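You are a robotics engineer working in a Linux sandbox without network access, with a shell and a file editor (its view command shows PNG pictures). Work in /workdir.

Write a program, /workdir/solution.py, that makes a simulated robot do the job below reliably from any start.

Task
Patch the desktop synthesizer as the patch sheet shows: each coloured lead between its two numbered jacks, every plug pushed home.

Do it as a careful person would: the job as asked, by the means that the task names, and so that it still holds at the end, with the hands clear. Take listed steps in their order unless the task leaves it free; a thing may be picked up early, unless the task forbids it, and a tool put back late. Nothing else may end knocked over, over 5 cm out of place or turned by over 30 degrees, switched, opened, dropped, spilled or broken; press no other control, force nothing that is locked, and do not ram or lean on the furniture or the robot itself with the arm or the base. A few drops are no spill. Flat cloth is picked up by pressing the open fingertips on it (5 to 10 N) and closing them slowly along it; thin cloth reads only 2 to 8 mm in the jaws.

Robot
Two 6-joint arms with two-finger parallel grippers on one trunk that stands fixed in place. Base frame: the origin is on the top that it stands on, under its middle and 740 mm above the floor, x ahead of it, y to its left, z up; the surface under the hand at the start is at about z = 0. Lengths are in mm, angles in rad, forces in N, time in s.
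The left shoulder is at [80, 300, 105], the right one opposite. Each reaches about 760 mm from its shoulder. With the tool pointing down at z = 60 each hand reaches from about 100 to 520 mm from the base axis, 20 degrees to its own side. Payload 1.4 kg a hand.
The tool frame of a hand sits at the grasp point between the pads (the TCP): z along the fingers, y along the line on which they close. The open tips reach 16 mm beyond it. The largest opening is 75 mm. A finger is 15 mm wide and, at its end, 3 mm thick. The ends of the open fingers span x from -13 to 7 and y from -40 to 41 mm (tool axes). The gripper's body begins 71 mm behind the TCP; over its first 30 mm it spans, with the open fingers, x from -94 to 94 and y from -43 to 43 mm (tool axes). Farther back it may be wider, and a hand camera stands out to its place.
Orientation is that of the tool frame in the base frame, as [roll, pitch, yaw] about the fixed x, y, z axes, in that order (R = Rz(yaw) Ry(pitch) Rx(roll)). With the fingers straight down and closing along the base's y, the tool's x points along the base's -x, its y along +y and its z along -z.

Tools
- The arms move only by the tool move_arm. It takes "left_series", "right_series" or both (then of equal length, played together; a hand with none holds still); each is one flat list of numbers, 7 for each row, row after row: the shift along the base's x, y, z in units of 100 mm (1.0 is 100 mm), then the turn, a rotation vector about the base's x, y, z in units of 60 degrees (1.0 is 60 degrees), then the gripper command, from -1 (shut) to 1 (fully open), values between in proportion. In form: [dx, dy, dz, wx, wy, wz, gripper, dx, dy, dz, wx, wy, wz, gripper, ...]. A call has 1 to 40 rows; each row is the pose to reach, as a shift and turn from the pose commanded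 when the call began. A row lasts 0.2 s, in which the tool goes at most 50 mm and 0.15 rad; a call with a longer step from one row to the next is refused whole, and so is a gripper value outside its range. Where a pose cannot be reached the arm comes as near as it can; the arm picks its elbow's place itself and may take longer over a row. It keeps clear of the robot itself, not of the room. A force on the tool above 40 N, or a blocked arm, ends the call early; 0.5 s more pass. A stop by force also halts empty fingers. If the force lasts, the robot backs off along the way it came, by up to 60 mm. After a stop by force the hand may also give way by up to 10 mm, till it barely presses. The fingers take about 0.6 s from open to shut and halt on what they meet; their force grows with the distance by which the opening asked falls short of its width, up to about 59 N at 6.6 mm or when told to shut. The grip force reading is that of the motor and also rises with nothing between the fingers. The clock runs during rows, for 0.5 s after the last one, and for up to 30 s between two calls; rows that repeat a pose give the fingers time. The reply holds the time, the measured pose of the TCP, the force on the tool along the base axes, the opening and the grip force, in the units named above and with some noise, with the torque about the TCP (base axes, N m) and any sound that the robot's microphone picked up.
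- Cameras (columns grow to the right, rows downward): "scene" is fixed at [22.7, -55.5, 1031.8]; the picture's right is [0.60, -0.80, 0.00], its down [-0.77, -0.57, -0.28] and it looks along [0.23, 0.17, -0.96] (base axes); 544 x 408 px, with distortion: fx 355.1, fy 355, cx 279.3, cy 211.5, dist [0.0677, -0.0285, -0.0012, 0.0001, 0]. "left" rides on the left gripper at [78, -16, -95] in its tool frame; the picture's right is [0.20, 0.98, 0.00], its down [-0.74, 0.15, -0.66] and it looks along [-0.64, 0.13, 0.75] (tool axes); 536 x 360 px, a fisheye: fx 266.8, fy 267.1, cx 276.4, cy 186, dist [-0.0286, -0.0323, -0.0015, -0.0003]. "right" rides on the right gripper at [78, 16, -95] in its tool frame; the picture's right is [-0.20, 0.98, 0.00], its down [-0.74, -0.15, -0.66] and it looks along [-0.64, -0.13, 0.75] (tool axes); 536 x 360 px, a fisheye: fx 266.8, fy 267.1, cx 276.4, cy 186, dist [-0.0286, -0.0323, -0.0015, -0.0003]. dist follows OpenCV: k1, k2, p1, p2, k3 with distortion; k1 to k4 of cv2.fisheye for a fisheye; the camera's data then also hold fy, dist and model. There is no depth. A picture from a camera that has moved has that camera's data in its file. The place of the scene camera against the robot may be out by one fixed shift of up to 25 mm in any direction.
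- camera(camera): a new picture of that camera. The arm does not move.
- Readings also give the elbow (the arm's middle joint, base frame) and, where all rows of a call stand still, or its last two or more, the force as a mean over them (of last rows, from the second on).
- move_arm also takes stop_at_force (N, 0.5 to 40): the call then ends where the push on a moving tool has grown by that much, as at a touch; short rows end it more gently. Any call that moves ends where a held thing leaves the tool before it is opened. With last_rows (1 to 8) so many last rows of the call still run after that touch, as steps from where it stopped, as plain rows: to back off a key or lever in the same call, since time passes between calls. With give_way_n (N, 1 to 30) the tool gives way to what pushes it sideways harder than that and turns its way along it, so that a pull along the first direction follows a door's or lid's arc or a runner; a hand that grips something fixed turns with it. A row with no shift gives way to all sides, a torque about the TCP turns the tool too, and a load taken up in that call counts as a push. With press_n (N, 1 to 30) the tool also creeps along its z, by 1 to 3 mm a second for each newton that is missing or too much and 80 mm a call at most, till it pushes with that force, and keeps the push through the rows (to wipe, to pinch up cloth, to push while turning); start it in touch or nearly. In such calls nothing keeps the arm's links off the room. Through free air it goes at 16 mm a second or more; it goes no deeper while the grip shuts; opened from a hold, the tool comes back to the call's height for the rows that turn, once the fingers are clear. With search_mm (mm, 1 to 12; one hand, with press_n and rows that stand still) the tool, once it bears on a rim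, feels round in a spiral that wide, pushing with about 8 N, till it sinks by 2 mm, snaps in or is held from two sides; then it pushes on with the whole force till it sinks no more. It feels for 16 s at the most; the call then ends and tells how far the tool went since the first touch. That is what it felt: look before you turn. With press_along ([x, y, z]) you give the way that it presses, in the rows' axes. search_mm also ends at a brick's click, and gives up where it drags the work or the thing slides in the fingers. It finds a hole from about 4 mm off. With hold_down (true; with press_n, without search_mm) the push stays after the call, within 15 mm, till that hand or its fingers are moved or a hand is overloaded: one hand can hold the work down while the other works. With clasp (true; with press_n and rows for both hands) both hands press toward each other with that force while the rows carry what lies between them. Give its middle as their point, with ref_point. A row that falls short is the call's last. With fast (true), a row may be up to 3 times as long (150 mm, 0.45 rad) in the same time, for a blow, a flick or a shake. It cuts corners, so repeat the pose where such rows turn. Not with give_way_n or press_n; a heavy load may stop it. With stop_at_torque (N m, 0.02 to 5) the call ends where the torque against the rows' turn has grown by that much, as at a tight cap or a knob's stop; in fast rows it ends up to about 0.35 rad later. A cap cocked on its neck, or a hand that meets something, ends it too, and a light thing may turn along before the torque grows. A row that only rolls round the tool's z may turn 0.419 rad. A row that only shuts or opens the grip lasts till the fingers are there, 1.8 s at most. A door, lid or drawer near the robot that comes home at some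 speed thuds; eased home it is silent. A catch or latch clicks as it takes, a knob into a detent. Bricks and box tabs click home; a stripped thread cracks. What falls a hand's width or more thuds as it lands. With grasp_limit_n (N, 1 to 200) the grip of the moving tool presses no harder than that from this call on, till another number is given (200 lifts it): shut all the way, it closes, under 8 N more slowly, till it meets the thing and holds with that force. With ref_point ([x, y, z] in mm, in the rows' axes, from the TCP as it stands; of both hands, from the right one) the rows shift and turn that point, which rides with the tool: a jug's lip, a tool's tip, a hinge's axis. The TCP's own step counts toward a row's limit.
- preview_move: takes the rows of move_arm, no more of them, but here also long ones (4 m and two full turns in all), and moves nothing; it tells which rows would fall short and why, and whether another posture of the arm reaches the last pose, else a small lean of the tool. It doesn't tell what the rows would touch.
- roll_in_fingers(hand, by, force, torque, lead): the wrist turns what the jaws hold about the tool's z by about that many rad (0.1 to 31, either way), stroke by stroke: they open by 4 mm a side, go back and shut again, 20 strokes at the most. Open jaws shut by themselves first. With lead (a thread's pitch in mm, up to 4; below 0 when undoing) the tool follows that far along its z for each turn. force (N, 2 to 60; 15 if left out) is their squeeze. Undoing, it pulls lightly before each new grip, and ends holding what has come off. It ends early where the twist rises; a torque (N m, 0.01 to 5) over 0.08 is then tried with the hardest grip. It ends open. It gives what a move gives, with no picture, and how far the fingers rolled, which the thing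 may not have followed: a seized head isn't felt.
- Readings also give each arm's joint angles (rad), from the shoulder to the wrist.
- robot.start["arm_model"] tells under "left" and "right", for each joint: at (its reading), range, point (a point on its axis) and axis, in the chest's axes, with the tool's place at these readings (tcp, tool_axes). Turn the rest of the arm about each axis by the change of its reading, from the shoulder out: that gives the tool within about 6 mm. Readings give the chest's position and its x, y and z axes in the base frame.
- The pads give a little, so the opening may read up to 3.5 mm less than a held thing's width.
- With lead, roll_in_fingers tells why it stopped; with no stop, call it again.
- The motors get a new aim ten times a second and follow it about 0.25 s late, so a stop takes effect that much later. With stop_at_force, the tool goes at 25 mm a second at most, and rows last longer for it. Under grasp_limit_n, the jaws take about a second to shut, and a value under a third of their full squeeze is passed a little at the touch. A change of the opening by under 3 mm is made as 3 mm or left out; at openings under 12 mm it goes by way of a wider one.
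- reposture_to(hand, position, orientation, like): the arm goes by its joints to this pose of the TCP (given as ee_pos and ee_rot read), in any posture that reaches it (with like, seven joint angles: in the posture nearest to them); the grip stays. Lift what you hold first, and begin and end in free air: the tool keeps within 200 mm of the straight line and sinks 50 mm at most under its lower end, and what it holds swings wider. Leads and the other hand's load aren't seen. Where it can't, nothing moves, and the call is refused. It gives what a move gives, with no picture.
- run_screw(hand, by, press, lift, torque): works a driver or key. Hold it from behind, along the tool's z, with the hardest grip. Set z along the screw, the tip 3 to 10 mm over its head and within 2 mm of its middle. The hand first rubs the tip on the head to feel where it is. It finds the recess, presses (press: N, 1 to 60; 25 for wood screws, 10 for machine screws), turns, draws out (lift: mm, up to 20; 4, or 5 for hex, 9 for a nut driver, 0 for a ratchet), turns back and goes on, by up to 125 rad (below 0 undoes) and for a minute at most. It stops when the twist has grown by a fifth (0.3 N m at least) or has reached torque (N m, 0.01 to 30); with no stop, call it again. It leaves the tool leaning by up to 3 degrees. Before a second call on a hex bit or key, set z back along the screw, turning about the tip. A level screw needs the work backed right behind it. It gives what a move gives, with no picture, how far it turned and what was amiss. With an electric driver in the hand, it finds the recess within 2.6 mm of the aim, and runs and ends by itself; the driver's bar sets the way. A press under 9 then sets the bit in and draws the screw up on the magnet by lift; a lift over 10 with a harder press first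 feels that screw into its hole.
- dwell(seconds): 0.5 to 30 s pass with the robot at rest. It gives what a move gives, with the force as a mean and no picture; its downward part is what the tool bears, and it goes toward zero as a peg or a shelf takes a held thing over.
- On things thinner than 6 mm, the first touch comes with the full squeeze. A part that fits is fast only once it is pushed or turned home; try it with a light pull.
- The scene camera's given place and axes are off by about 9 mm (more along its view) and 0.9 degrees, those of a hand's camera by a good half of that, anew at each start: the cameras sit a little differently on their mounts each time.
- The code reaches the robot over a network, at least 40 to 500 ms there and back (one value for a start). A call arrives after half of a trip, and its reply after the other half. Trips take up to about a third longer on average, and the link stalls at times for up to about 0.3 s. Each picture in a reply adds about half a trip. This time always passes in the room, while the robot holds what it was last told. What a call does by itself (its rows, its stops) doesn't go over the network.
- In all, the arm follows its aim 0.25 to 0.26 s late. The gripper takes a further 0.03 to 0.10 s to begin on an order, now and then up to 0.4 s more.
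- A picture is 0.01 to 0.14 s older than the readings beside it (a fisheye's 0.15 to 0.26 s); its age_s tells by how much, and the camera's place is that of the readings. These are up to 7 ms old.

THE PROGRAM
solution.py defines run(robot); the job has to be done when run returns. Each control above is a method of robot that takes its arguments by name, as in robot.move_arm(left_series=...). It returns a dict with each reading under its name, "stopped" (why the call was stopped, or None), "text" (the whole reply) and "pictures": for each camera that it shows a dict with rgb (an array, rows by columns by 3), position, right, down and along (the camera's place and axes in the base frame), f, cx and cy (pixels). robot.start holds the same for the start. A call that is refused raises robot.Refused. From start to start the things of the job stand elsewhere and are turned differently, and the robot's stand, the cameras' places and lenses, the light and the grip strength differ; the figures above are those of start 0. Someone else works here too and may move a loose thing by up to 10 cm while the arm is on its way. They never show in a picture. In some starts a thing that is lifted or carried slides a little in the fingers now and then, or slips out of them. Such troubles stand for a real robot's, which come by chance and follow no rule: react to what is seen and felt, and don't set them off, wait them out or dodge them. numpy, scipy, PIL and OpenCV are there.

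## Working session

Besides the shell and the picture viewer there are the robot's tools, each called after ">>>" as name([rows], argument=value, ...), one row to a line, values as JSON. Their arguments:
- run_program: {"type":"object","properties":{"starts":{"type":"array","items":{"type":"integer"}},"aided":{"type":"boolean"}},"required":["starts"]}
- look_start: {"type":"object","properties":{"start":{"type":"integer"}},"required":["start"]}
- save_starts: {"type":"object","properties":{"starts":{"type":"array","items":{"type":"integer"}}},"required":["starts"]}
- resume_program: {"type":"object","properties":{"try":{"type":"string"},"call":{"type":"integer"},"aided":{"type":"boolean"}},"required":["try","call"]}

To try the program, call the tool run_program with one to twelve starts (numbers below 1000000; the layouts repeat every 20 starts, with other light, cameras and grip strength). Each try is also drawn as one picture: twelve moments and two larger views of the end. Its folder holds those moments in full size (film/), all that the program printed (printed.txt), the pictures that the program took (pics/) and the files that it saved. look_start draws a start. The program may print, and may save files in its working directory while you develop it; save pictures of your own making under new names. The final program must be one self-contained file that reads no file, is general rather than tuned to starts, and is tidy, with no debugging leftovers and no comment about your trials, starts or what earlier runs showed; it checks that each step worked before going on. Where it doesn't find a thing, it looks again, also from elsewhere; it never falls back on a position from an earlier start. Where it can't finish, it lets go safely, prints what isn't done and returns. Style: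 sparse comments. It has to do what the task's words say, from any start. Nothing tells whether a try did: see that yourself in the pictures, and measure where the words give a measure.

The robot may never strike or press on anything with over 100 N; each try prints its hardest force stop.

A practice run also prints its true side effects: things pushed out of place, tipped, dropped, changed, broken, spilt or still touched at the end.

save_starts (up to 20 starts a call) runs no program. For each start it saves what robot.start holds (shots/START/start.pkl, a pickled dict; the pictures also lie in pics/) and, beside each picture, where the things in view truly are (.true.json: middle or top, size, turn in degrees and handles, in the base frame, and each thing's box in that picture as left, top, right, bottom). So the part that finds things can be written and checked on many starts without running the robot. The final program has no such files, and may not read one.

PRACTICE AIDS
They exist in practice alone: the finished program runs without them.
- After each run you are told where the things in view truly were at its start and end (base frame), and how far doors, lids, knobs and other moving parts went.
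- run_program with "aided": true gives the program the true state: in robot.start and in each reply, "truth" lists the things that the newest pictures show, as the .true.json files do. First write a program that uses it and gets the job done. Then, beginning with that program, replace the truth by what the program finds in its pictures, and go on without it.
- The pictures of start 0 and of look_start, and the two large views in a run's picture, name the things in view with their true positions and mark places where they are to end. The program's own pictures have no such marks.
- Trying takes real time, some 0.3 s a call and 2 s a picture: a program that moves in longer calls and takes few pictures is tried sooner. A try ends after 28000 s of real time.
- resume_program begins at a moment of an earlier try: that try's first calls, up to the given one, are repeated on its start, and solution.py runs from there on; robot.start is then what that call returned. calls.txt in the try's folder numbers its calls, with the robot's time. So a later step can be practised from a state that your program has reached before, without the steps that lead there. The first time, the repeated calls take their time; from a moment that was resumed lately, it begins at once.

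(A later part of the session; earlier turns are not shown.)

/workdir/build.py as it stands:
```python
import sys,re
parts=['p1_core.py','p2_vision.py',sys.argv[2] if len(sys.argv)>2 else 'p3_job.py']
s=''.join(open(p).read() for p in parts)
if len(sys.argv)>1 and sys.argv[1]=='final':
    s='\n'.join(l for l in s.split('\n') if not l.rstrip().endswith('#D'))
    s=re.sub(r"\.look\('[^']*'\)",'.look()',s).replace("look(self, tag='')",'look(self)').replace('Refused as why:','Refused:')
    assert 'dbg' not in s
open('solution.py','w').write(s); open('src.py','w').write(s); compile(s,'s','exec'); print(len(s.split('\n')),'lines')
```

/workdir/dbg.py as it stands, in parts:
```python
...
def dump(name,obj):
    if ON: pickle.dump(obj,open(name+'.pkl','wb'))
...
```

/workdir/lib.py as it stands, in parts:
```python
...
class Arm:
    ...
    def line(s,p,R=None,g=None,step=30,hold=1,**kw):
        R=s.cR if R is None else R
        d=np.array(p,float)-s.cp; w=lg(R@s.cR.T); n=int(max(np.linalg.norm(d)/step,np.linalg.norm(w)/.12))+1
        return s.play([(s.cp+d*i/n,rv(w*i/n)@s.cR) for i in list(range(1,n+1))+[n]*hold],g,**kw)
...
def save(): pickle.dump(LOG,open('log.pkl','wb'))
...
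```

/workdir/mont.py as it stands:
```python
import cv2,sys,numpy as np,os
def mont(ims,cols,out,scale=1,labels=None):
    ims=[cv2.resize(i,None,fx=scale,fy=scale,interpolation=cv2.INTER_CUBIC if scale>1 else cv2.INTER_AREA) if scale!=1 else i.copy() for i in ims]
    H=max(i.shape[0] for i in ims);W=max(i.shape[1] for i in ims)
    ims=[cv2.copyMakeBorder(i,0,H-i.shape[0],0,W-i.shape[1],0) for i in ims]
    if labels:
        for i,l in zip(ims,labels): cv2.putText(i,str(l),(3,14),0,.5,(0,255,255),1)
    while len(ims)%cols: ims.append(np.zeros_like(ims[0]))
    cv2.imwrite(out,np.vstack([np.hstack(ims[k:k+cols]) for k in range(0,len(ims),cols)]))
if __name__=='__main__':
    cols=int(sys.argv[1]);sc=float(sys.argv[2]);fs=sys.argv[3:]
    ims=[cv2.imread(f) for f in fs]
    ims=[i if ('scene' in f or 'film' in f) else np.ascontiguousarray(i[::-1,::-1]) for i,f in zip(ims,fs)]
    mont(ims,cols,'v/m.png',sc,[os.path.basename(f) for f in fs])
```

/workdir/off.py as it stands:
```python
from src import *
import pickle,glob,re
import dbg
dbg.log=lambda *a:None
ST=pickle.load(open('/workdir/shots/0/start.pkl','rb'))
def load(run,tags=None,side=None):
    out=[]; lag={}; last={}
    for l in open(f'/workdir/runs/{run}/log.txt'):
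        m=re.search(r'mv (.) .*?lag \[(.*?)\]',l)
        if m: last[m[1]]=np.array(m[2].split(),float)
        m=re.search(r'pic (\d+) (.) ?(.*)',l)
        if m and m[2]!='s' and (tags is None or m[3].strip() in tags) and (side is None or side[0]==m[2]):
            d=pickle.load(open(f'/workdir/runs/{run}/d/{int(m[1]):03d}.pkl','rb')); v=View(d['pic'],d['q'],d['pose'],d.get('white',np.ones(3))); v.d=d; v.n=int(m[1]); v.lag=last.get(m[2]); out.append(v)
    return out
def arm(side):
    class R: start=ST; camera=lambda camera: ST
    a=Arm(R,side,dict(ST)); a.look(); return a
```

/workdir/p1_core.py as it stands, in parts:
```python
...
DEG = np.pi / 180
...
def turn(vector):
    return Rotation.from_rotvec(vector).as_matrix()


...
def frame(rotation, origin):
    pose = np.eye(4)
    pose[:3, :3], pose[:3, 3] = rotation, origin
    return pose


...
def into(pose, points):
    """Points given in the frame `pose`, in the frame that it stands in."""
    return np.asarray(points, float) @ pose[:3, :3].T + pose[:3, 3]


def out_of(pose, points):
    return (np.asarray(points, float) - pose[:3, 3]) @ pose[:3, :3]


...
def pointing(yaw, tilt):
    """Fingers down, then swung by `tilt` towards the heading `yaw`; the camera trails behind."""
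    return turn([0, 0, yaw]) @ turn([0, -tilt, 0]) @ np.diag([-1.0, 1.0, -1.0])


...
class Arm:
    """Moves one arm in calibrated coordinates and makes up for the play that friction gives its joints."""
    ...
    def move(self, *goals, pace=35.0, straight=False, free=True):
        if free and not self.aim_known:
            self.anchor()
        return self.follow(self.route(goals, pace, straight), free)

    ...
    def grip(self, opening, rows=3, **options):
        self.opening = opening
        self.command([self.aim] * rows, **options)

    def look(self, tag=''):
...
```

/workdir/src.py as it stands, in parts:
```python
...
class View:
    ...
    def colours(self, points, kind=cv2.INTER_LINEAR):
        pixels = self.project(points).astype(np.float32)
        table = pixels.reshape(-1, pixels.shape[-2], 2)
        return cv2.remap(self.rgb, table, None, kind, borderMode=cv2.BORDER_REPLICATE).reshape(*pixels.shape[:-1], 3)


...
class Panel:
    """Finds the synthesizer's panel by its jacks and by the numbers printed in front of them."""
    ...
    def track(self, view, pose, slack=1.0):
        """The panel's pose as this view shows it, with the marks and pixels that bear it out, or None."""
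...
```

```bash
cd /workdir && python sh.py 014_start0 8 1.7 crop=190,110,325,330 61 63 65 73 75 77 97 99 103 199 201 203 204 211 213 215 222 224 225 232 234 236 241 243; grep -v -E 'dot |track' runs/014_start0/log.txt | sed -n '/landed white 8/,/IN white/p' | grep -E 'push|landed|heard' | cut -c1-150
```

```text
[954.1] landed white 8 [1.2 0.5 6.2] [-4.  -3.6  6.5]
[963.3] landed white 8 [ 0.4 -2.2 -8.8] [-3.5 -1.8 -0.4]
[964.9]    push 3 [ 0.5 -0.  -9.2] [1.2 0.6 9.8]
[966.1]    push 8 [ -0.6  -0.1 -10.1] [ 1.1  1.3 16.3]
[967.3]    push 13 [  0.1  -0.6 -11.2] [-0.6  0.3 20.9]
[968.5]    push 18 [ -3.7  -0.3 -15.9] [ 0.1  0.1 24.1]
[969.7]    push 22 [ -3.3  -2.4 -18. ] [-2.5 -2.1 27.8]
[971.0]    push 26 [ -5.5  -1.  -19.1] [-1.9 -0.5 34.5]
[972.5]    push 30 [ 1.7 -0.5 -8.9] [0.1 0.5 5.7]
[974.4]    push 34 [ -7.3  -0.6 -20.2] [-4.5 -6.  37.1]
```

View /workdir/v/m.png

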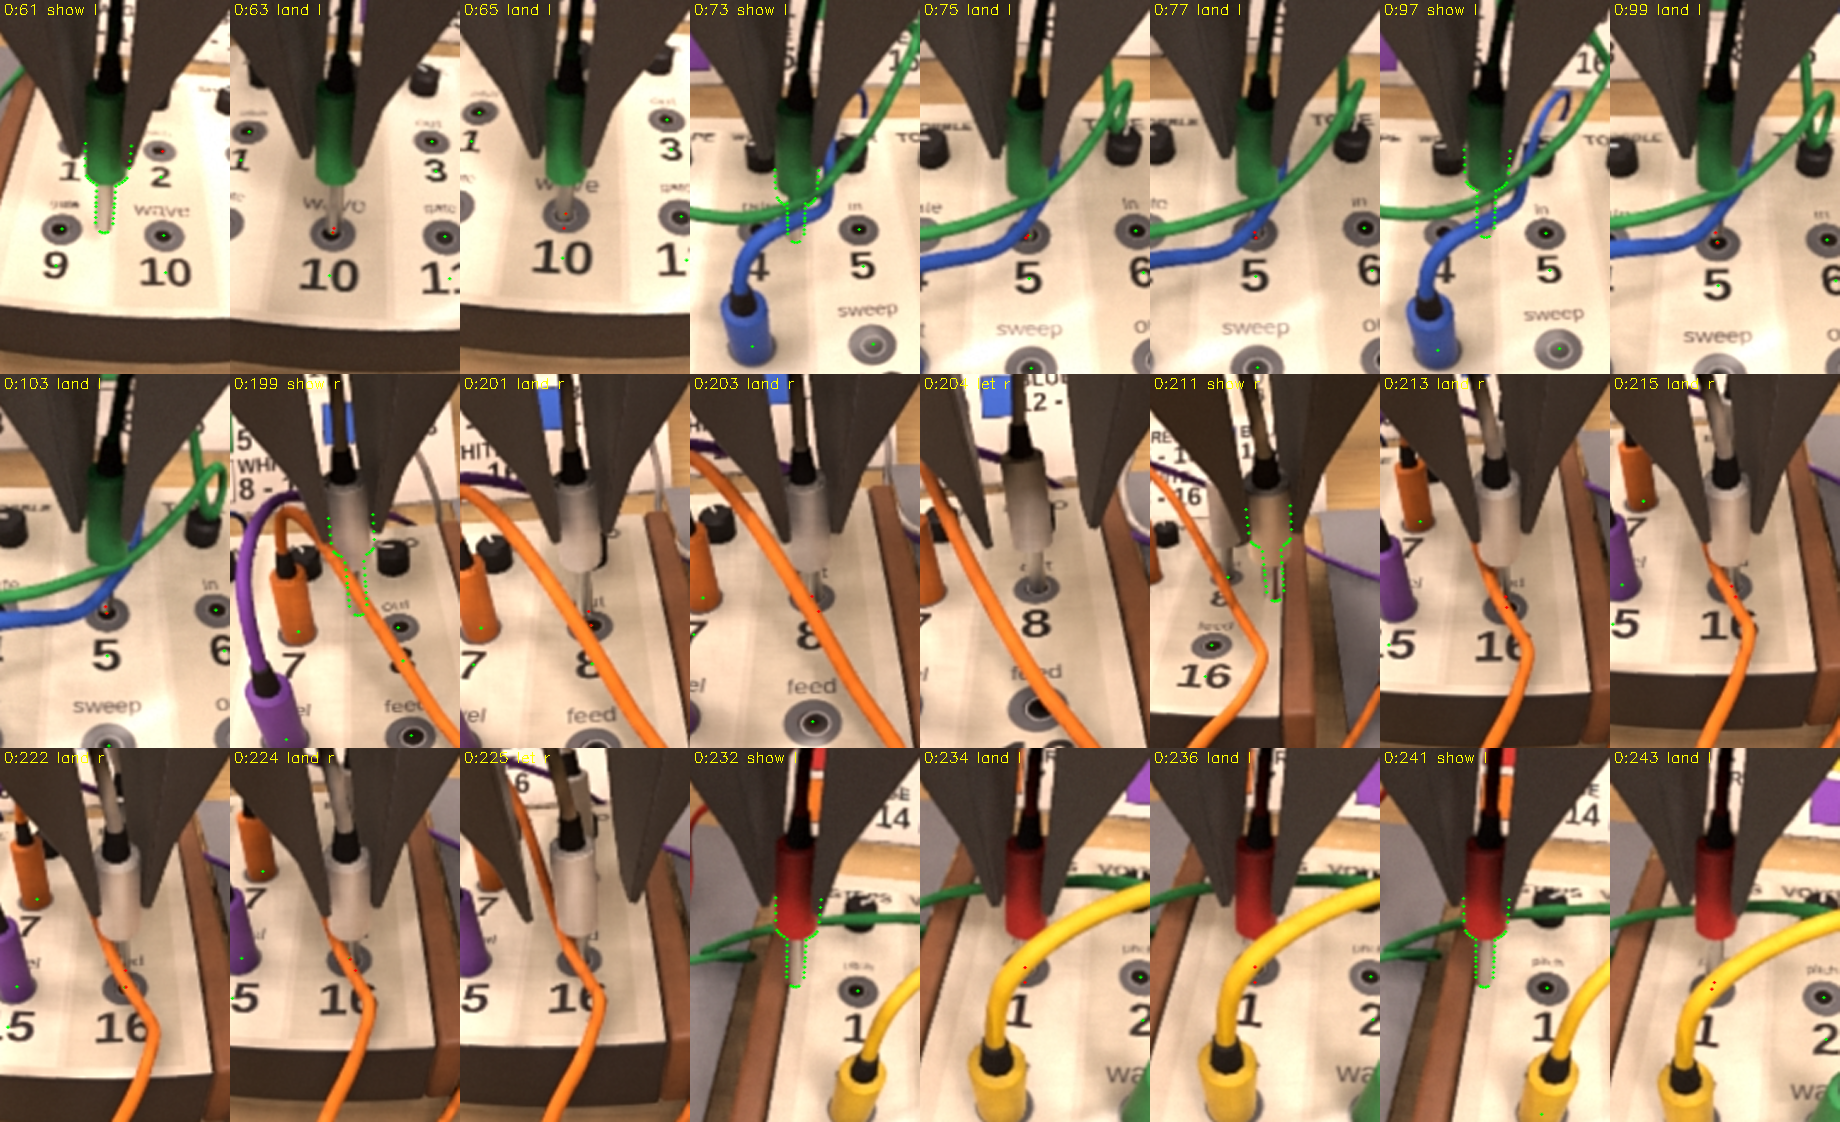

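```bash
cd /workdir && cat > fp.py <<'E'
# free plug after first insertion: as found by vision (panel frame) + truth
import glob,re,sys,ast,numpy as np
LAY={0:(320,50),7:(320,50),4:(320,100),5:(320,0),12:(320,-50),2:(270,100),13:(270,100),10:(270,-100),3:(270,-50),6:(270,-50),11:(270,-50),16:(270,-50)}
for rd in sorted(glob.glob(f'/workdir/runs/{sys.argv[1]}')):
    s=int(rd.split('start')[1]); o=LAY.get(s%20,(270,0)); seen=set(); want=None; out=[]; L=open(rd+'/log.txt').read().split('\n')
    for i,l in enumerate(L):
        if ' IN ' in l:
            c=l.split()[2]
            if c not in seen:
                seen.add(c); t=next((x for x in L[i:] if '   truth' in x),None); p=next((x for x in L[i:] if 'PICK' in x),'')
                T=[(np.array(v)-[*o,0]).astype(int).tolist() for n,v,_ in ast.literal_eval(t.split('truth ')[1]) if n==c[:3] and abs(v[2]-56)>1] if t else ''
                out.append(f"{c[:3]} {T} "+(re.sub(r'\.\d|\s+(?=\s)','',p[p.index('[',3):]) if c in p else '-'))
    print(s,'|'.join(out))
E
python fp.py '014_*'
```

```text
0 blu [[22, 200, 20]] [ 36 189 -35] -17|ora [[25, -213, 15]] [ 33 -212 -33] 15|gre [[19, 227, 24]] [ 35 214 -34] -32|pur [[5, -340, 15]] [ 7 -333 -34] 65|yel [[12, 331, 15]] [ 16 321 -35] -58|whi [] [ 34 -354 -33] 67|red [[7, 388, 15]] [ 10 376 -35] -70
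10 ora [[27, -215, 15]] [ 38. -213. -39] 17|gre [[8, 253, 16]] [ 13 244 -33. ] -33|pur [] [ 11 -333 -38] 63
13 blu [[23, 200, 20]] [ 88 175 -35] 172|ora [[-70, -238, 22]] [ 63 -117 5] 75|gre [[-73, 292, 16]] [-67 283 -35] -50|pur [] [ 33 -126 6] 33|yel [[-68, 361, 15]] [ 72 197 -35] 157|red [[-41, 390, 15]] [-35 382 -35] -55|whi [] [ 75 -128 7] 169
3 blu [[-67, 214, 28]] -|ora [[-57, -195, 20]] [ 1 -173 -37] -164|gre [[-74, 294, 16]] [ 68 145. 7] 149|pur [] [ -48 -245 -36] 51|yel [[-69, 359, 15]] [51 93. 8] 41|whi [] [ -12 -282 -36] 55|red [[-32, 380, 15]] [-27 369 -34] -60
5 blu [[-74, 211, 28]] [-52 183. -36] -33|ora [[-67, -211, 27]] [ 65 -116 6] 74|gre [[-74, 291, 16]] [-67 280. -34] -44|pur [] [ -48. -244 -35] 57
8 blu [[-74, 223, 27]] [-25 171 -35] 141|whi [] -|ora [[-62, -213, 20]] [ 74 -143 6] -152|gre [[-76, 288, 16]] [ 70 144 7] 153|pur [] [ -54 -280 -35] 55|yel [[-69, 359, 15]] [41. 88 7] -30|red [[-32, 380, 15]] [-27 369 -34] -59
```

```bash
cd /workdir && python - <<'E'
import re,subprocess
sel={}
for s in (8,13,5):
    L=open(f'runs/014_start{s}/log.txt').read().split('\n'); seen=set(); idx=[]
    for i,l in enumerate(L):
        if ' IN ' in l and l.split()[2] not in seen:
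            seen.add(l.split()[2]); idx.append(next(int(x.split()[2]) for x in L[i:] if x.endswith('seek')))
    print(s,idx)
    sel[s]=idx
open('/tmp/sel','w').write(' '.join(map(str,sel[8][:6])))
E
python sh.py 014_start8 3 1 $(cat /tmp/sel)
```

```text
8 [33, 57, 67, 82, 97, 125, 153]
13 [29, 44, 61, 80, 99, 125, 158]
5 [36, 55, 83, 102]
```

View /workdir/v/m.png

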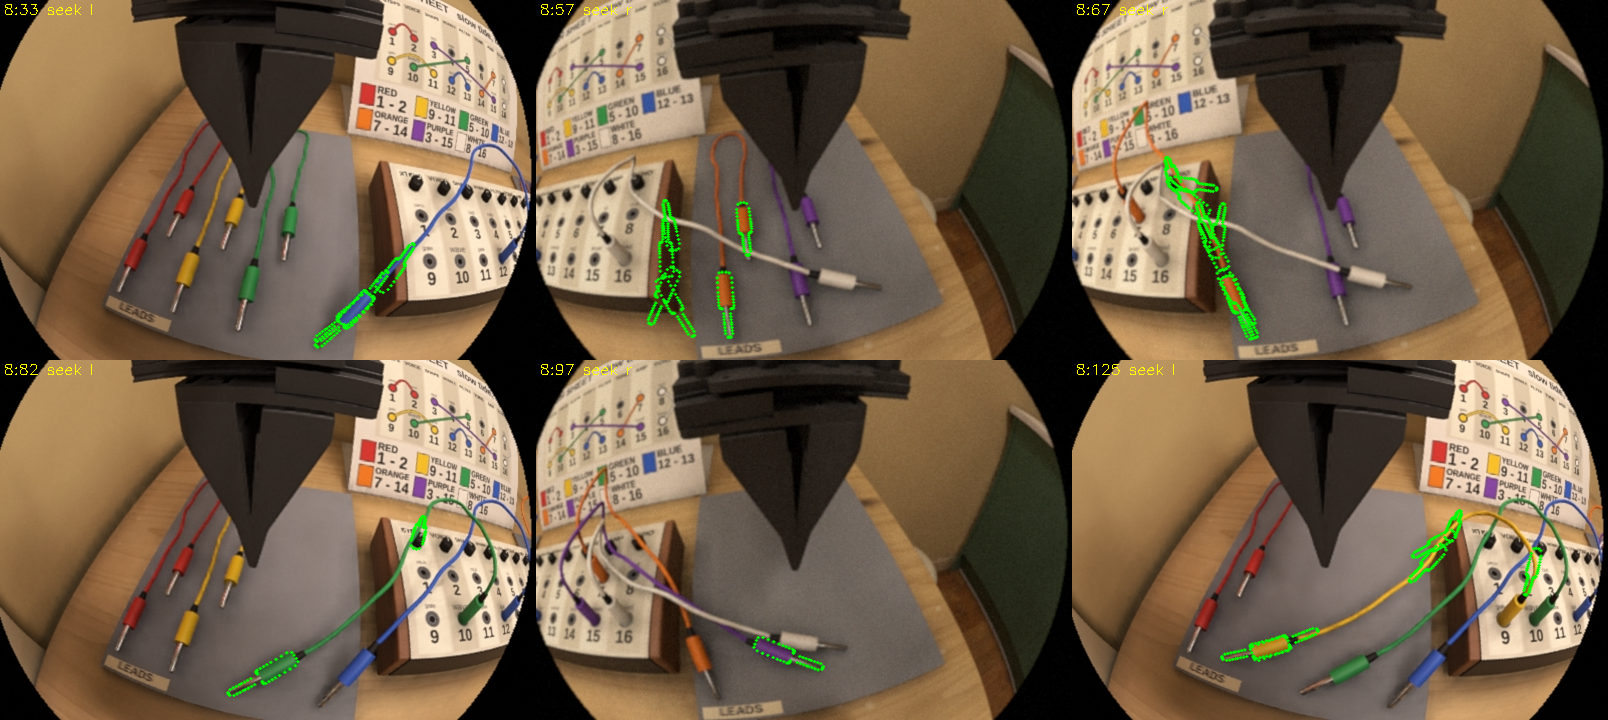

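```bash
cd /workdir
grep -v -E 'dot ' runs/014_start5/log.txt | awk -F'[][]' '$2>446 && $2<485' | sed 's/stops so far.*N//' | cut -c1-130 | grep -v track | head -40; for s in 8 3 5; do grep -B7 'slipped' runs/014_start$s/log.txt | grep -E 'down|held|mv' | cut -c1-130; done
```

```text
[447.3]    mv r [ 285.4 -235.1   52.4] lag [-0.1  4.   4.8 -5.9 -1.2 -0.4] F [ 2.8  3.4 24.9] w 29.80
[449.5]    mv r [ 285.8 -233.4  147. ] lag [-0.1 -1.4 -0.  -0.   0.7 -0. ] F [ 0.5 -0.4 -1.9] w 30.00
[452.5]    mv r [ 271.4 -294.5  148.3] lag [-0.6 -0.7  0.4 -0.5 -0.1  0.1] F [2.2 0.7 2.4] w 0.00
[452.5]    pic 105 r seek
[452.5]    plug purple [ -49.2 -246.   -35.5] 60 0.74 2.16
[452.5] PICK purple 3 [ -49.2 -246.   -35.5] 60
[456.3]    mv r [ 276.8 -234.7   61.8] lag [-0.  -0.1  0.9 -0.9  0.7 -1. ] F [-0.3  0.1  2.1] w 30.00
[456.3]    pic 106 r near
[456.3]    near [ 272.3 -241.6   11.2] [-0.4 -0.9 -0.2] 2.08 cross [ 270.1 -242.5   26.7] 0.37
[458.0]    mv r [ 276.8 -235.5   47.3] lag [-0.  -0.3  2.2 -2.2  0.3 -0.7] F [5.4 2.2 5.9] w 29.90
[460.0]    mv r [ 276.1 -236.3   45.1] lag [-0.3  2.4  4.2 -6.3 -0.4  0. ] F [ 4.7  2.9 20.9] w 29.80
[460.0]    down 4 [ 2.   0.3 20.8]
[460.8]    mv r [ 271.4 -238.9   46.5] lag [-0.2  2.3  4.  -7.5 -0.1  0.4] F [-1.  -0.6  1. ] w 12.80  (the readings are from afte
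[462.4]    mv r [ 274.7 -238.9   81.6] lag [-0.  -1.  -0.4  1.2 -0.  -0.3] F [-0.6  0.2 -2. ] w 12.70 
[462.4]    pic 107 r held
[462.4]    held slant 42.79 side 0.45 reach 18.34 pad [-1.9  0.2 11.3] tip [31.   0.6 46.7] score 1.73
[462.4] pivot -30 15.00 20.00
[463.4]    mv r [ 274.6 -238.4   81.6] lag [-0.1  0.   0.   0.   0.  -0.1] F [0.4 0.1 0. ] w 12.70 
[468.8]    mv r [ 297.6 -210.3  114.7] lag [-0.4 -0.7  0.5 -0.2  0.5  0.2] F [1.3 1.9 0.5] w 12.70 
[468.8]    pic 108 r cheek
[470.6]    mv r [ 295.8 -210.    81.7] lag [-0.   0.3  0.5 -0.5  0.2  0.4] F [ 0.1 -0.5  1.4] w 12.70 
[471.6]    mv r [ 295.1 -209.8   80.2] lag [-0.1  0.2  0.3 -0.4  0.2  0.3] F [ 1.5 -0.7  0.1] w 13.50 
[473.9]    mv r [ 290.2 -179.2   87.1] lag [ 0.5  0.3 -0.7 -0.1 -0.7  0.5] F [-2.2 -3.8 -2.4] w 13.50 
[475.1]    mv r [ 289.3 -176.1   87.4] lag [ 0.4  0.1 -0.8 -0.3 -1.1  0.4] F [ 0.4 -2.2 -1.6] w 13.50 
[476.3]    mv r [ 289.4 -175.8   88.6] lag [ 0.2 -0.1 -0.8 -0.7 -1.5  0.2] F [-2.1 -2.6 -1.8] w 13.50 
[477.2]    mv r [ 289.4 -175.8   88.6] lag [ 0.2 -0.1 -0.8 -0.7 -1.5  0.2] F [-1.5 -1.8 -2.6] w 12.70 
[479.0]    mv r [ 288.8 -187.3  131. ] lag [-0.5 -0.6 -0.8  0.3  0.2 -0.4] F [-1.9 -0.2 -4.1] w 12.70 
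[479.0]    pic 109 r stood
[479.0]    held slant 23.25 side -0.77 reach 18.24 pad [-1.4  0.6 10.4] tip [17.7 -0.  54.7] score 2.02
[483.6]    mv r [331.5  16.8 111.8] lag [ 0.8 -1.5 -0.1 -4.6 -2.1  1.9] F [3.1 0.3 0.1] w 12.70 
[483.6]    pic 110 r show
[483.6] SETBACK purple 3 the panel is hidden
[483.6]    pic 111 s setback
[483.6]    truth [('red', [261.0, 427.0, 15.0], 90), ('red', [336.0, 401.0, 15.0], 90), ('yel', [261.0, 369.0, 15.0], 90), ('yel',
[101.5]    mv l [264.7 186.1  89.3] lag [ 0.4  0.7 -0.8  0.2 -0.5  0.4] F [ 0.7  1.6 -0.8] w 0.00 stopped in row 10 (left hand): t
[102.8]    mv l [264.3 184.9  88.9] lag [-0.1  0.  -0.1 -0.1 -0.1 -0.2] F [0.  2.  0.7] w 0.00
[104.1]    mv l [264.3 184.9  88.9] lag [-0.1  0.1 -0.1 -0.2 -0.2 -0.2] F [-0.3  1.3 -0.2] w 0.00
[105.2]    mv l [264.3 184.9  88.9] lag [-0.1  0.1 -0.1 -0.2 -0.2 -0.2] F [ 0.2  0.4 -0.5] w 0.00
[107.1]    mv l [264.3 195.6 134.6] lag [-0.3 -0.7 -0.4  0.1  0.4 -0.1] F [-0.5 -0.3 -2.6] w 0.00
[107.1]    held slant 36.64 side -0.73 reach 17.18 pad [-0.4 -0.2  9.9] tip [27.8 -0.8 47.8] score 1.06
[127.5]    mv l [270.7 129.7  87.4] lag [ 0.4  0.6 -0.9  0.6 -0.5  0.5] F [-0.9  0.  -0.4] w 0.00 stopped in row 10 (left hand): t
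[128.9]    mv l [270.  129.6  87.4] lag [ 0.   0.  -0.1 -0.  -0.   0.1] F [-0.5  1.4 -0.8] w 0.00
[130.3]    mv l [270.  129.6  87.4] lag [ 0.   0.  -0.3  0.  -0.1  0.2] F [-0.8  1.9 -0.7] w 0.00
[131.6]    mv l [270.  129.6  87.4] lag [ 0.   0.  -0.3  0.  -0.1  0.2] F [-1.7  1.9 -1.1] w 0.00
[133.6]    mv l [269.6 139.9 133.8] lag [-0.2 -0.4 -0.7  0.4  0.5 -0.2] F [-1.1  0.1 -2.3] w 0.00
[133.6]    held slant 49.40 side -0.10 reach 15.27 pad [ 0.1 -0.3  9.2] tip [34.5 -0.3 38.7] score 1.09
[99.0]    mv l [266.7 183.4  88.8] lag [ 0.3  0.4 -0.7  0.2 -0.7  0.2] F [-0.5  1.2  0. ] w 0.00 stopped in row 11 (left hand): th
[100.2]    mv l [267.  182.7  89.3] lag [-0.1 -0.1  0.1 -0.2 -0.3 -0.1] F [ 1.2 -0.5  0.2] w 0.00
[101.4]    mv l [267.  182.7  89.3] lag [-0.1 -0.2  0.2 -0.3 -0.5 -0.2] F [ 0.   0.1 -0.4] w 0.00
[102.3]    mv l [267.  182.7  89.3] lag [-0.1 -0.2  0.2 -0.3 -0.5 -0.2] F [0.2 0.4 0.1] w 0.00
[104.1]    mv l [266.1 192.4 134.5] lag [-0.4 -0.5 -0.6  0.2  0.3 -0.3] F [-0.3 -1.2 -1.6] w 0.00
[104.1]    held slant 51.32 side -1.25 reach 17.80 pad [-0.8 -1.6 10.3] tip [36.5 -2.6 40.2] score 1.46
```

```bash
cd /workdir && for s in 8 3 5 13; do grep -m1 -A12 'PICK blue 12' runs/014_start$s/log.txt | grep -E 'PICK|down|held s|near \[' | cut -c1-120; done; python - <<'E'
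from off import *
import cv2
V=load('014_start8',['near','cal','seek'],'left')
ims=[]
for v in [[v for v in V if v.d['tag']==t][1] for t in ('cal','near','seek')]:
    m=v.d['mount']
    for x in (0,):
        zs=np.arange(-80,25,.25); ys=np.arange(70,-70,-.25)
        P=np.stack([np.full((len(zs),len(ys)),x),*np.meshgrid(zs,ys,indexing='ij')[::-1]],-1).astype(float)
        v.pose=m; im=(255*(v.colours(P).clip(0,255)/255)**.6).astype(np.uint8)[:,:,::-1].copy()
        for z in range(-80,25,20): cv2.line(im,(0,(z+80)*4),(560,(z+80)*4),(0,255,255),1)
        for y in range(-60,61,20): cv2.line(im,((70-y)*4,0),((70-y)*4,420),(0,255,255),1)
        ims.append(im)
cv2.imwrite('v/m.png',np.hstack(ims))
E
```

```text
[81.4] PICK blue 12 [ 25.5 223.1 -35.1] 0
[84.5]    near [282.1 226.7   9. ] [-1. -0. -0.] 2.50 cross [281.1 226.   15.5] 1.56
[88.5]    down 4 [ 1.3 -0.3 13.1]
[91.8]    held slant 51.53 side 0.42 reach 18.25 pad [-1.2 -0.9 10.9] tip [36.6 -0.5 40.9] score 1.99
[87.6] PICK blue 12 [ 24.3 223.3 -35.2] -2
[90.8]    near [287.3 172.2   8.8] [-1.  0. -0.] 2.56 cross [286.2 171.4  16.7] 0.73
[95.3]    down 4 [-1.1 -0.5 13.4]
[80.0] PICK blue 12 [ 22.9 224.5 -35.4] -2
[82.8]    near [325.4 222.7  10.2] [-1.   0.  -0.1] 2.59 cross [325.6 222.7   9. ] 2.16
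[86.3]    down 4 [-0.2 -1.3 13.9]
[89.5]    held slant 55.56 side -0.06 reach 18.52 pad [-1.1 -0.9 10.8] tip [38.9 -0.9 38.3] score 2.14
[95.0] PICK blue 12 [-50.2 249.1 -35.9] -1
[98.1]    near [229.5 349.9  10.4] [-1.  0. -0.] 2.21 cross [228.1 349.2  19.9] 0.09
[102.7]    down 4 [-0.4 -1.3  2.9]
[106.2]    held slant 61.55 side 2.15 reach 16.27 pad [-0.8  0.6 10.4] tip [39.9  2.4 32.5] score 1.66
```

View /workdir/v/m.png

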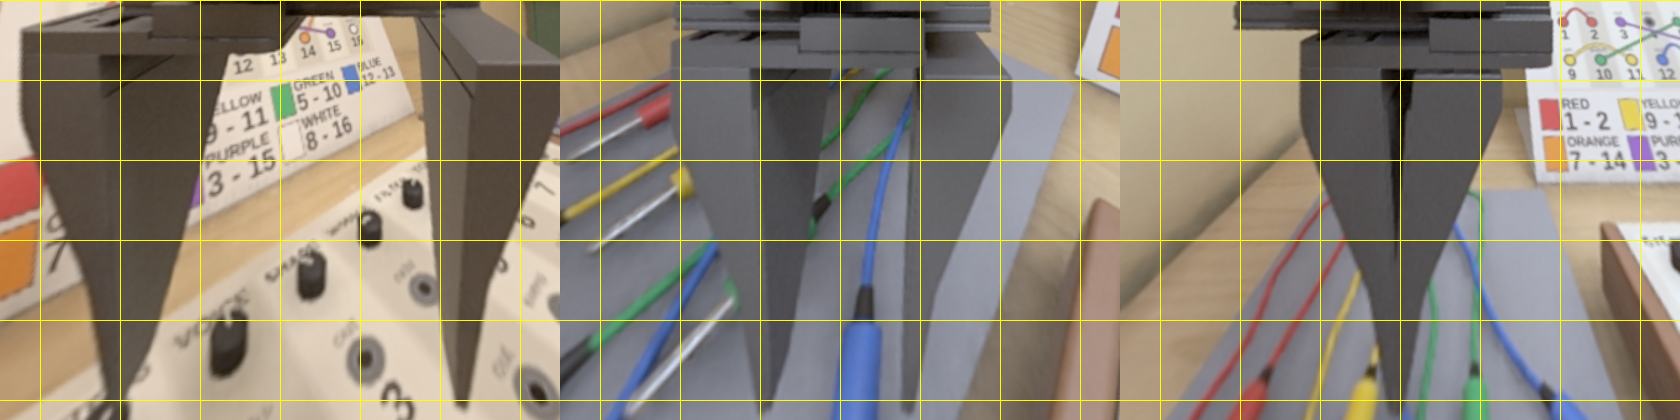

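```bash
cd /workdir && python - <<'E'
from off import *
import cv2
from mont import mont
V=load('014_start8',None,'left'); P=Panel()
ims=[]
for v in [v for v in V if v.d['tag'] in('near','seek','mat')][1:3]+[v for v in V if v.d['tag']=='cal'][3:5]:
    r=P.track(v,v.d['panel'])
    print(v.n,r and len(r[1]))
    pose=r[0] if r else v.d['panel']
    xs=np.arange(-100,140,.33); zs=np.arange(40,-65,-.33)
    for y in ([188] if v.d['tag']!='cal' else [176]):
        G=np.stack([np.tile(xs,(len(zs),1)),np.full((len(zs),len(xs)),y),np.tile(zs[:,None],(1,len(xs)))],-1)
        im=(255*(v.colours(into(pose,G)).clip(0,255)/255)**.6).astype(np.uint8)[:,:,::-1].copy()
        for z in (20,0,-50): cv2.line(im,(0,int((40-z)/.33)),(800,int((40-z)/.33)),(0,255,255),1)
        for x in (-66,0,104): cv2.line(im,(int((x+100)/.33),0),(int((x+100)/.33),420),(0,255,255),1)
        ims.append(im)
mont(ims,2,'v/m.png',1,['']*4)
E
```

```text
17 7
18 None
4 16
5 8
```

View /workdir/v/m.png

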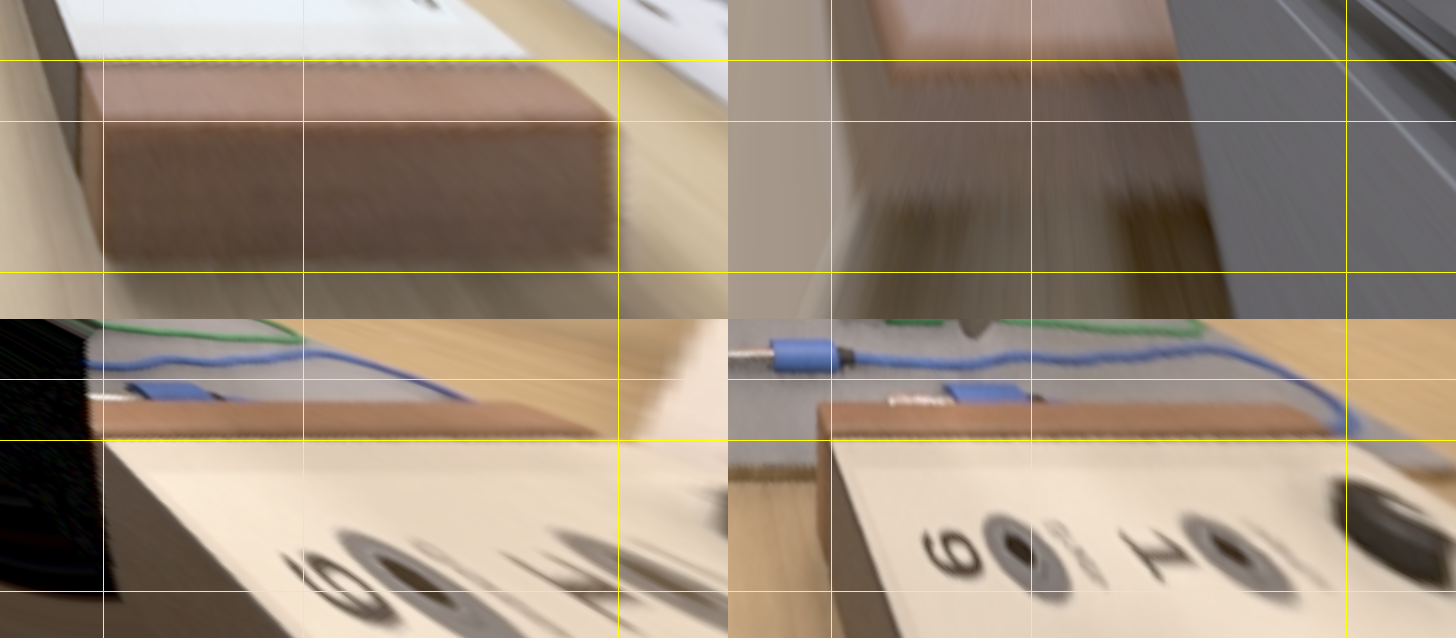

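```bash
cd /workdir && for s in 8 5; do grep -m1 -A9 'PICK blue 12' runs/014_start$s/log.txt | grep -E 'mv' | cut -c1-120; done; grep -h -E 'PICK|down' runs/014_start{0,8}/log.txt | cut -c9-60 | sed 's/  */ /g' | awk '/PICK/{printf "\n%s",$0} /down/{printf " >%s",$NF}' | head -40; python - <<'E'
import pickle,numpy as np
s=pickle.load(open('/workdir/shots/0/start.pkl','rb')); print([k for k in s]); print(s['text'][:300] if 'text' in s else '')
E
```

```text
[84.5]    mv l [289.3 226.2  61. ] lag [ 0.1  1.  -1.1  0.9 -0.3  0. ] F [-4.2  1.5 -0.2] w 30.10
[86.5]    mv l [287.7 226.9  39.9] lag [ 0.   0.8  0.3 -0.2 -0.4  0.3] F [0.5 0.8 1.6] w 30.10
[88.5]    mv l [288.3 225.8  37.4] lag [ 0.2  2.4  2.2 -3.5  0.1  0.3] F [ 5.6  1.6 13.4] w 29.70
[90.2]    mv l [286.5 226.4  32.3] lag [ 0.3  1.8  1.6 -2.9  0.2  0.5] F [4.1 0.9 8.2] w 11.90
[91.8]    mv l [288.9 226.7  70.1] lag [-0.  -1.  -0.4  0.6 -0.1 -0. ] F [-0.3 -0.9 -1.7] w 11.90
[82.8]    mv l [329.9 225.6  62.1] lag [ 0.3  0.7 -0.6  0.6 -0.4  0.5] F [-7.3  2.3 -0.9] w 30.00
[84.6]    mv l [330.7 223.4  40.6] lag [-0.1  0.6  0.6 -0.5 -0.5  0.4] F [ 2.6 -1.1  2.3] w 29.90
[86.3]    mv l [330.1 221.   38.2] lag [ 0.2  2.   2.5 -3.7 -0.  -0. ] F [ 5.7  1.4 12.3] w 29.80
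[87.9]    mv l [328.6 222.2  32.6] lag [ 0.3  2.2  1.  -2.2 -0.2  0. ] F [0.9 1.6 6.5] w 11.80
[89.5]    mv l [329.8 223.5  71. ] lag [ 0.1 -1.  -0.4  0.3 -0.4 -0.1] F [ 1.4 -0.8 -1.8] w 11.80
 >2.4]
PICK blue 13 [ 36.6 189.5 -35.8] -17 >40.9]
PICK blue 13 [-3.2 16.3 6.2] 4 >0.6]
PICK orange 7 [ -52.7 -237. -35.1] 0 >0.4]
PICK orange 14 [ 33.2 -212.2 -33.9] 15 >19.9]
PICK orange 14 [ 33.2 -213.7 -33.9] 15 >]
PICK green 10 [-51.3 305.7 -35.8] -1 >1.9]
PICK green 5 [ 35.6 214.7 -34.5] -32 >25.3]
PICK green 5 [-14.6 283.2 -37.3] 0 >]
PICK purple 15 [ -52.5 -307.8 -33.9] -1 >0.2]
PICK purple 3 [ 7.2 -333.5 -34.8] 65 >-0.1]
PICK purple 3 [ -8.6 -252.3 -35.7] 128 >22.6]
PICK yellow 9 [-48.7 364.1 -36.6] -3 >2.4]
PICK yellow 11 [ 16.5 321.1 -35.1] -58 >3.6]
PICK white 8 [ -51.1 -376.9 -35.7] 0 >0.7]
PICK white 16 [ 34.4 -354.1 -33.6] 67 >-0.1]
 PICK red 1 [-51.9 423.4 -35.1] -5 >2.2]
 PICK red 2 [ 10.6 376.9 -35.4] -70 >1.2] >13.1]
PICK blue 12 [ 20.2 229.8 -35.1] 38 >]
PICK blue 13 [-25.7 171.2 -35.9] 141
PICK blue 13 [-24.2 170.2 -35.9] 140
PICK white 8 [ 65.8 -119.5 6. ] -93 >0.1]
PICK white 8 [ 65.8 -122.3 6. ] -93 >-0.1]
PICK white 16 [ 27.1 -404.9 -36. ] 0 >0.8]
PICK orange 7 [ 29.7 -262.4 -34.7] 0 >0.9]
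PICK orange 14 [ 74.8 -143.4 6.5] -152
PICK orange 14 [ 75.6 -144.9 6.5] -152
PICK green 10 [ 25.5 279. -35.9] 0 >1.1]
PICK green 5 [ 70.3 144.5 7.8] 153
PICK green 5 [ 71.2 146. 7.8] 153
PICK purple 15 [ 25.3 -332.7 -35.5] 0 >0.4]
PICK purple 3 [ -54.6 -280.2 -35.4] 55 >15.9]
PICK purple 3 [ -55.8 -283.2 -35.4] 52 >16.3]
PICK yellow 9 [ 24.5 338.3 -34.2] -1 >1.3]
PICK yellow 11 [41. 88.7 7.9] -30
PICK yellow 11 [42.5 89.1 7.9] -33
PICK red 1 [ 23. 396.1 -34.1] 0 >1.4]
PICK red 2 [-27.1 369.9 -34.7] -59 >0.3]['stopped', 'text', 't', 'left_ee_pos', 'left_ee_rot', 'left_contact_force', 'left_wrist_torque', 'left_grip_width', 'left_gripper_force', 'left_joint angles', 'left_elbow', 'right_ee_pos', 'right_ee_rot', 'right_contact_force', 'right_wrist_torque', 'right_grip_width', 'right_gripper_force', 'right_joint angles', 'right_elbow', 'chest position', 'chest axes', 'pictures', 'arm_model']
t: 0.0
left_ee_pos: [396.3, 295.0, 126.2]
left_ee_rot: [-3.133, -0.007, -3.141]
left_contact_force: [-0.5, -0.2, 0.0]
left_wrist_torque: [-0.03, 0.01, -0.01]
left_grip_width: 74.9
left_gripper_force: 0.0
left_joint angles: [0.009, 0.433, 0.0, 1.292, 1.424, 1.562, 0.009]
left_elbow: [191.0, 299.0, 34
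```

```bash
cd /workdir && python - <<'E'
from PIL import Image
import glob
fs=['runs/014_start0/film/01_57s.png','runs/014_start0/film/08_733s.png','runs/014_start0/film/07_633s.png','runs/014_start0/film/02_109s.png']
boxes=[(320,160,480,320),(330,170,490,330),(280,100,440,260),(260,90,420,250)]
W=Image.new('RGB',(1760,440))
for i,(f,b) in enumerate(zip(fs,boxes)): W.paste(Image.open(f).convert('RGB').crop(b).resize((440,440),Image.LANCZOS).point(lambda v:int(255*(v/255)**.6)),(440*i,0))
W.save('v/m.png')
E
```

```text
(no output)
```

View /workdir/v/m.png

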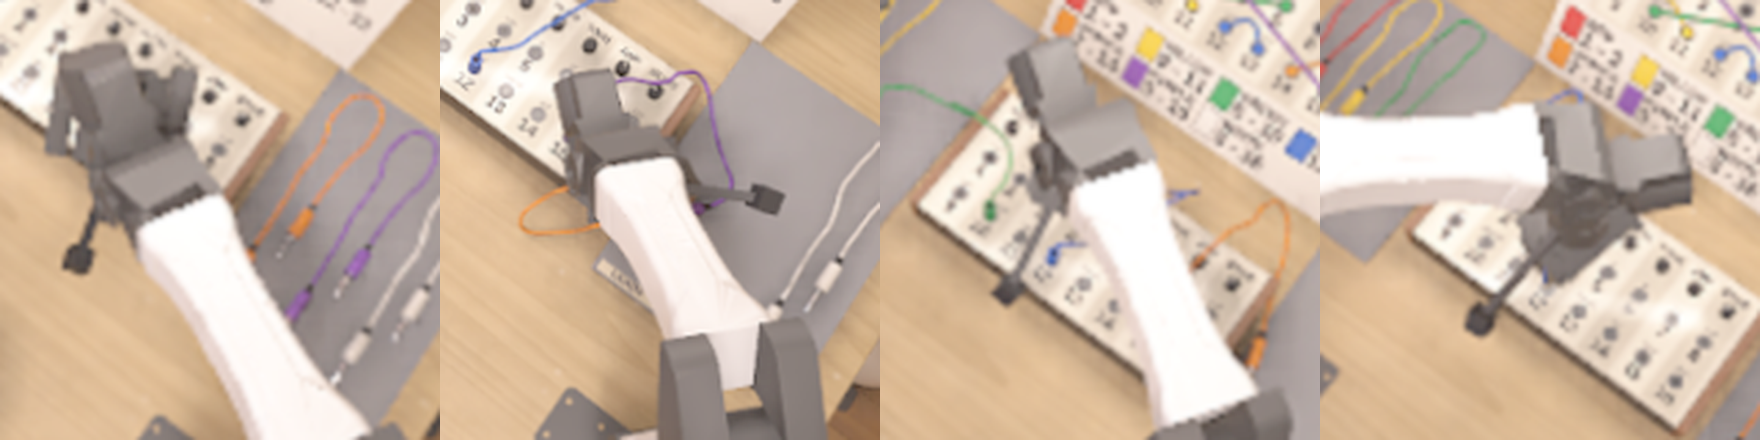

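```bash
cd /workdir && cat > x1.py <<'E'
def run(robot):
    readings = dict(robot.start)
    L, R = [Arm(robot, side, readings) for side in ('left', 'right')]
    L.opening = 0
    L.move(frame(pointing(-75 * DEG, 45 * DEG), [300, 110, 130]))
    base = frame(pointing(15 * DEG, 0), [320, -90, 100])
    for opening, roll in ((30, 0), (30, 90), (30, -90), (75, -90), (0, -90), (30, -45)):
        R.opening = opening
        R.move(base @ frame(turn([0, 0, (roll - 20 * (roll > 0)) * DEG]), [0, 0, 0]))
        R.grip(opening, 2)
        L.look('other'); dbg.dump(f'pose{dbg.N[0]-1}', R.pose)
E
python build.py dev x1.py
```

```text
679 lines
```

>>> run_program(starts=[0])

```text
start 0: the program ran to its end; ended at 29 s after 21 calls; force stops 0; side effects: none; picture: runs/015_start0/film.png
truly, at the start (base frame, mm): red patch lead middle [424.0, 465.0, 11.0]; red patch plug middle [260.0, 475.0, 15.0], turned 90.0 degrees; red patch plug middle [335.0, 449.0, 15.0], turned 90.0 degrees; yellow patch lead middle [424.0, 407.0, 11.0]; yellow patch plug middle [260.0, 417.0, 15.0], turned 90.0 degrees; yellow patch plug middle [335.0, 391.0, 15.0], turned 90.0 degrees; green patch lead middle [424.0, 349.0, 11.0]; green patch plug middle [260.0, 359.0, 15.0], turned 90.0 degrees; green patch plug middle [335.0, 333.0, 15.0], turned 90.0 degrees; blue patch lead middle [424.0, 291.0, 11.0]; blue patch plug middle [260.0, 301.0, 15.0], turned 90.0 degrees; blue patch plug middle [335.0, 275.0, 15.0], turned 90.0 degrees; orange patch lead middle [424.0, -195.0, 11.0]; orange patch plug middle [260.0, -185.0, 15.0], turned 90.0 degrees; orange patch plug middle [335.0, -211.0, 15.0], turned 90.0 degrees; purple patch lead middle [424.0, -265.0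, 11.0]
truly, at the end (base frame, mm): red patch lead middle [424.0, 465.0, 11.0]; red patch plug middle [260.0, 475.0, 15.0], turned 90.0 degrees; red patch plug middle [335.0, 449.0, 15.0], turned 90.0 degrees; yellow patch lead middle [424.0, 407.0, 11.0]; yellow patch plug middle [260.0, 417.0, 15.0], turned 90.0 degrees; yellow patch plug middle [335.0, 391.0, 15.0], turned 90.0 degrees; green patch lead middle [424.0, 349.0, 11.0]; green patch plug middle [260.0, 359.0, 15.0], turned 90.0 degrees; green patch plug middle [335.0, 333.0, 15.0], turned 90.0 degrees; blue patch plug middle [260.0, 301.0, 15.0], turned 90.0 degrees; orange patch lead middle [424.0, -195.0, 11.0]; orange patch plug middle [260.0, -185.0, 15.0], turned 90.0 degrees; orange patch plug middle [335.0, -211.0, 15.0], turned 90.0 degrees; purple patch lead middle [424.0, -265.0, 11.0]; purple patch plug middle [260.0, -255.0, 15.0], turned 90.0 degrees; purple patch plug middle [335.0, -281.0, 15.0], turned 90.0 degrees
```

```bash
cd /workdir && python - <<'E'
from off import *
import cv2
from mont import mont
ims=[]
for v in load('015_start0'):
    T=pickle.load(open(f'runs/015_start0/pose{v.n}.pkl','rb')); e=out_of(T,v.eye); print(e.round())
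    k=0 if abs(e[1])>abs(e[0]) else 1
    zs=np.arange(-170,40,.4); us=np.arange(-120,120,.4); G=np.zeros((len(zs),len(us),3)); G[...,2]=zs[:,None]; G[...,k]=us
    im=(255*(v.colours(into(T,G),cv2.INTER_CUBIC).clip(0,255)/255)**.55).astype(np.uint8)[:,:,::-1].copy()
    for z in range(-160,40,20): cv2.line(im,(0,int((z+170)/.4)),(600,int((z+170)/.4)),(0,255,255) if z else (0,0,255),1)
    for u in range(-100,120,20): cv2.line(im,(int((u+120)/.4),0),(int((u+120)/.4),600),(0,255,255) if u else (0,0,255),1)
    ims.append(im)
mont(ims,3,'v/m.png',1,['']*6)
E
```

```text
[-15. 323. -48.]
[297. 127. -43.]
[-324.  -16.  -45.]
[-322.  -15.  -43.]
[-323.  -15.  -43.]
[-239.  216.  -43.]
```

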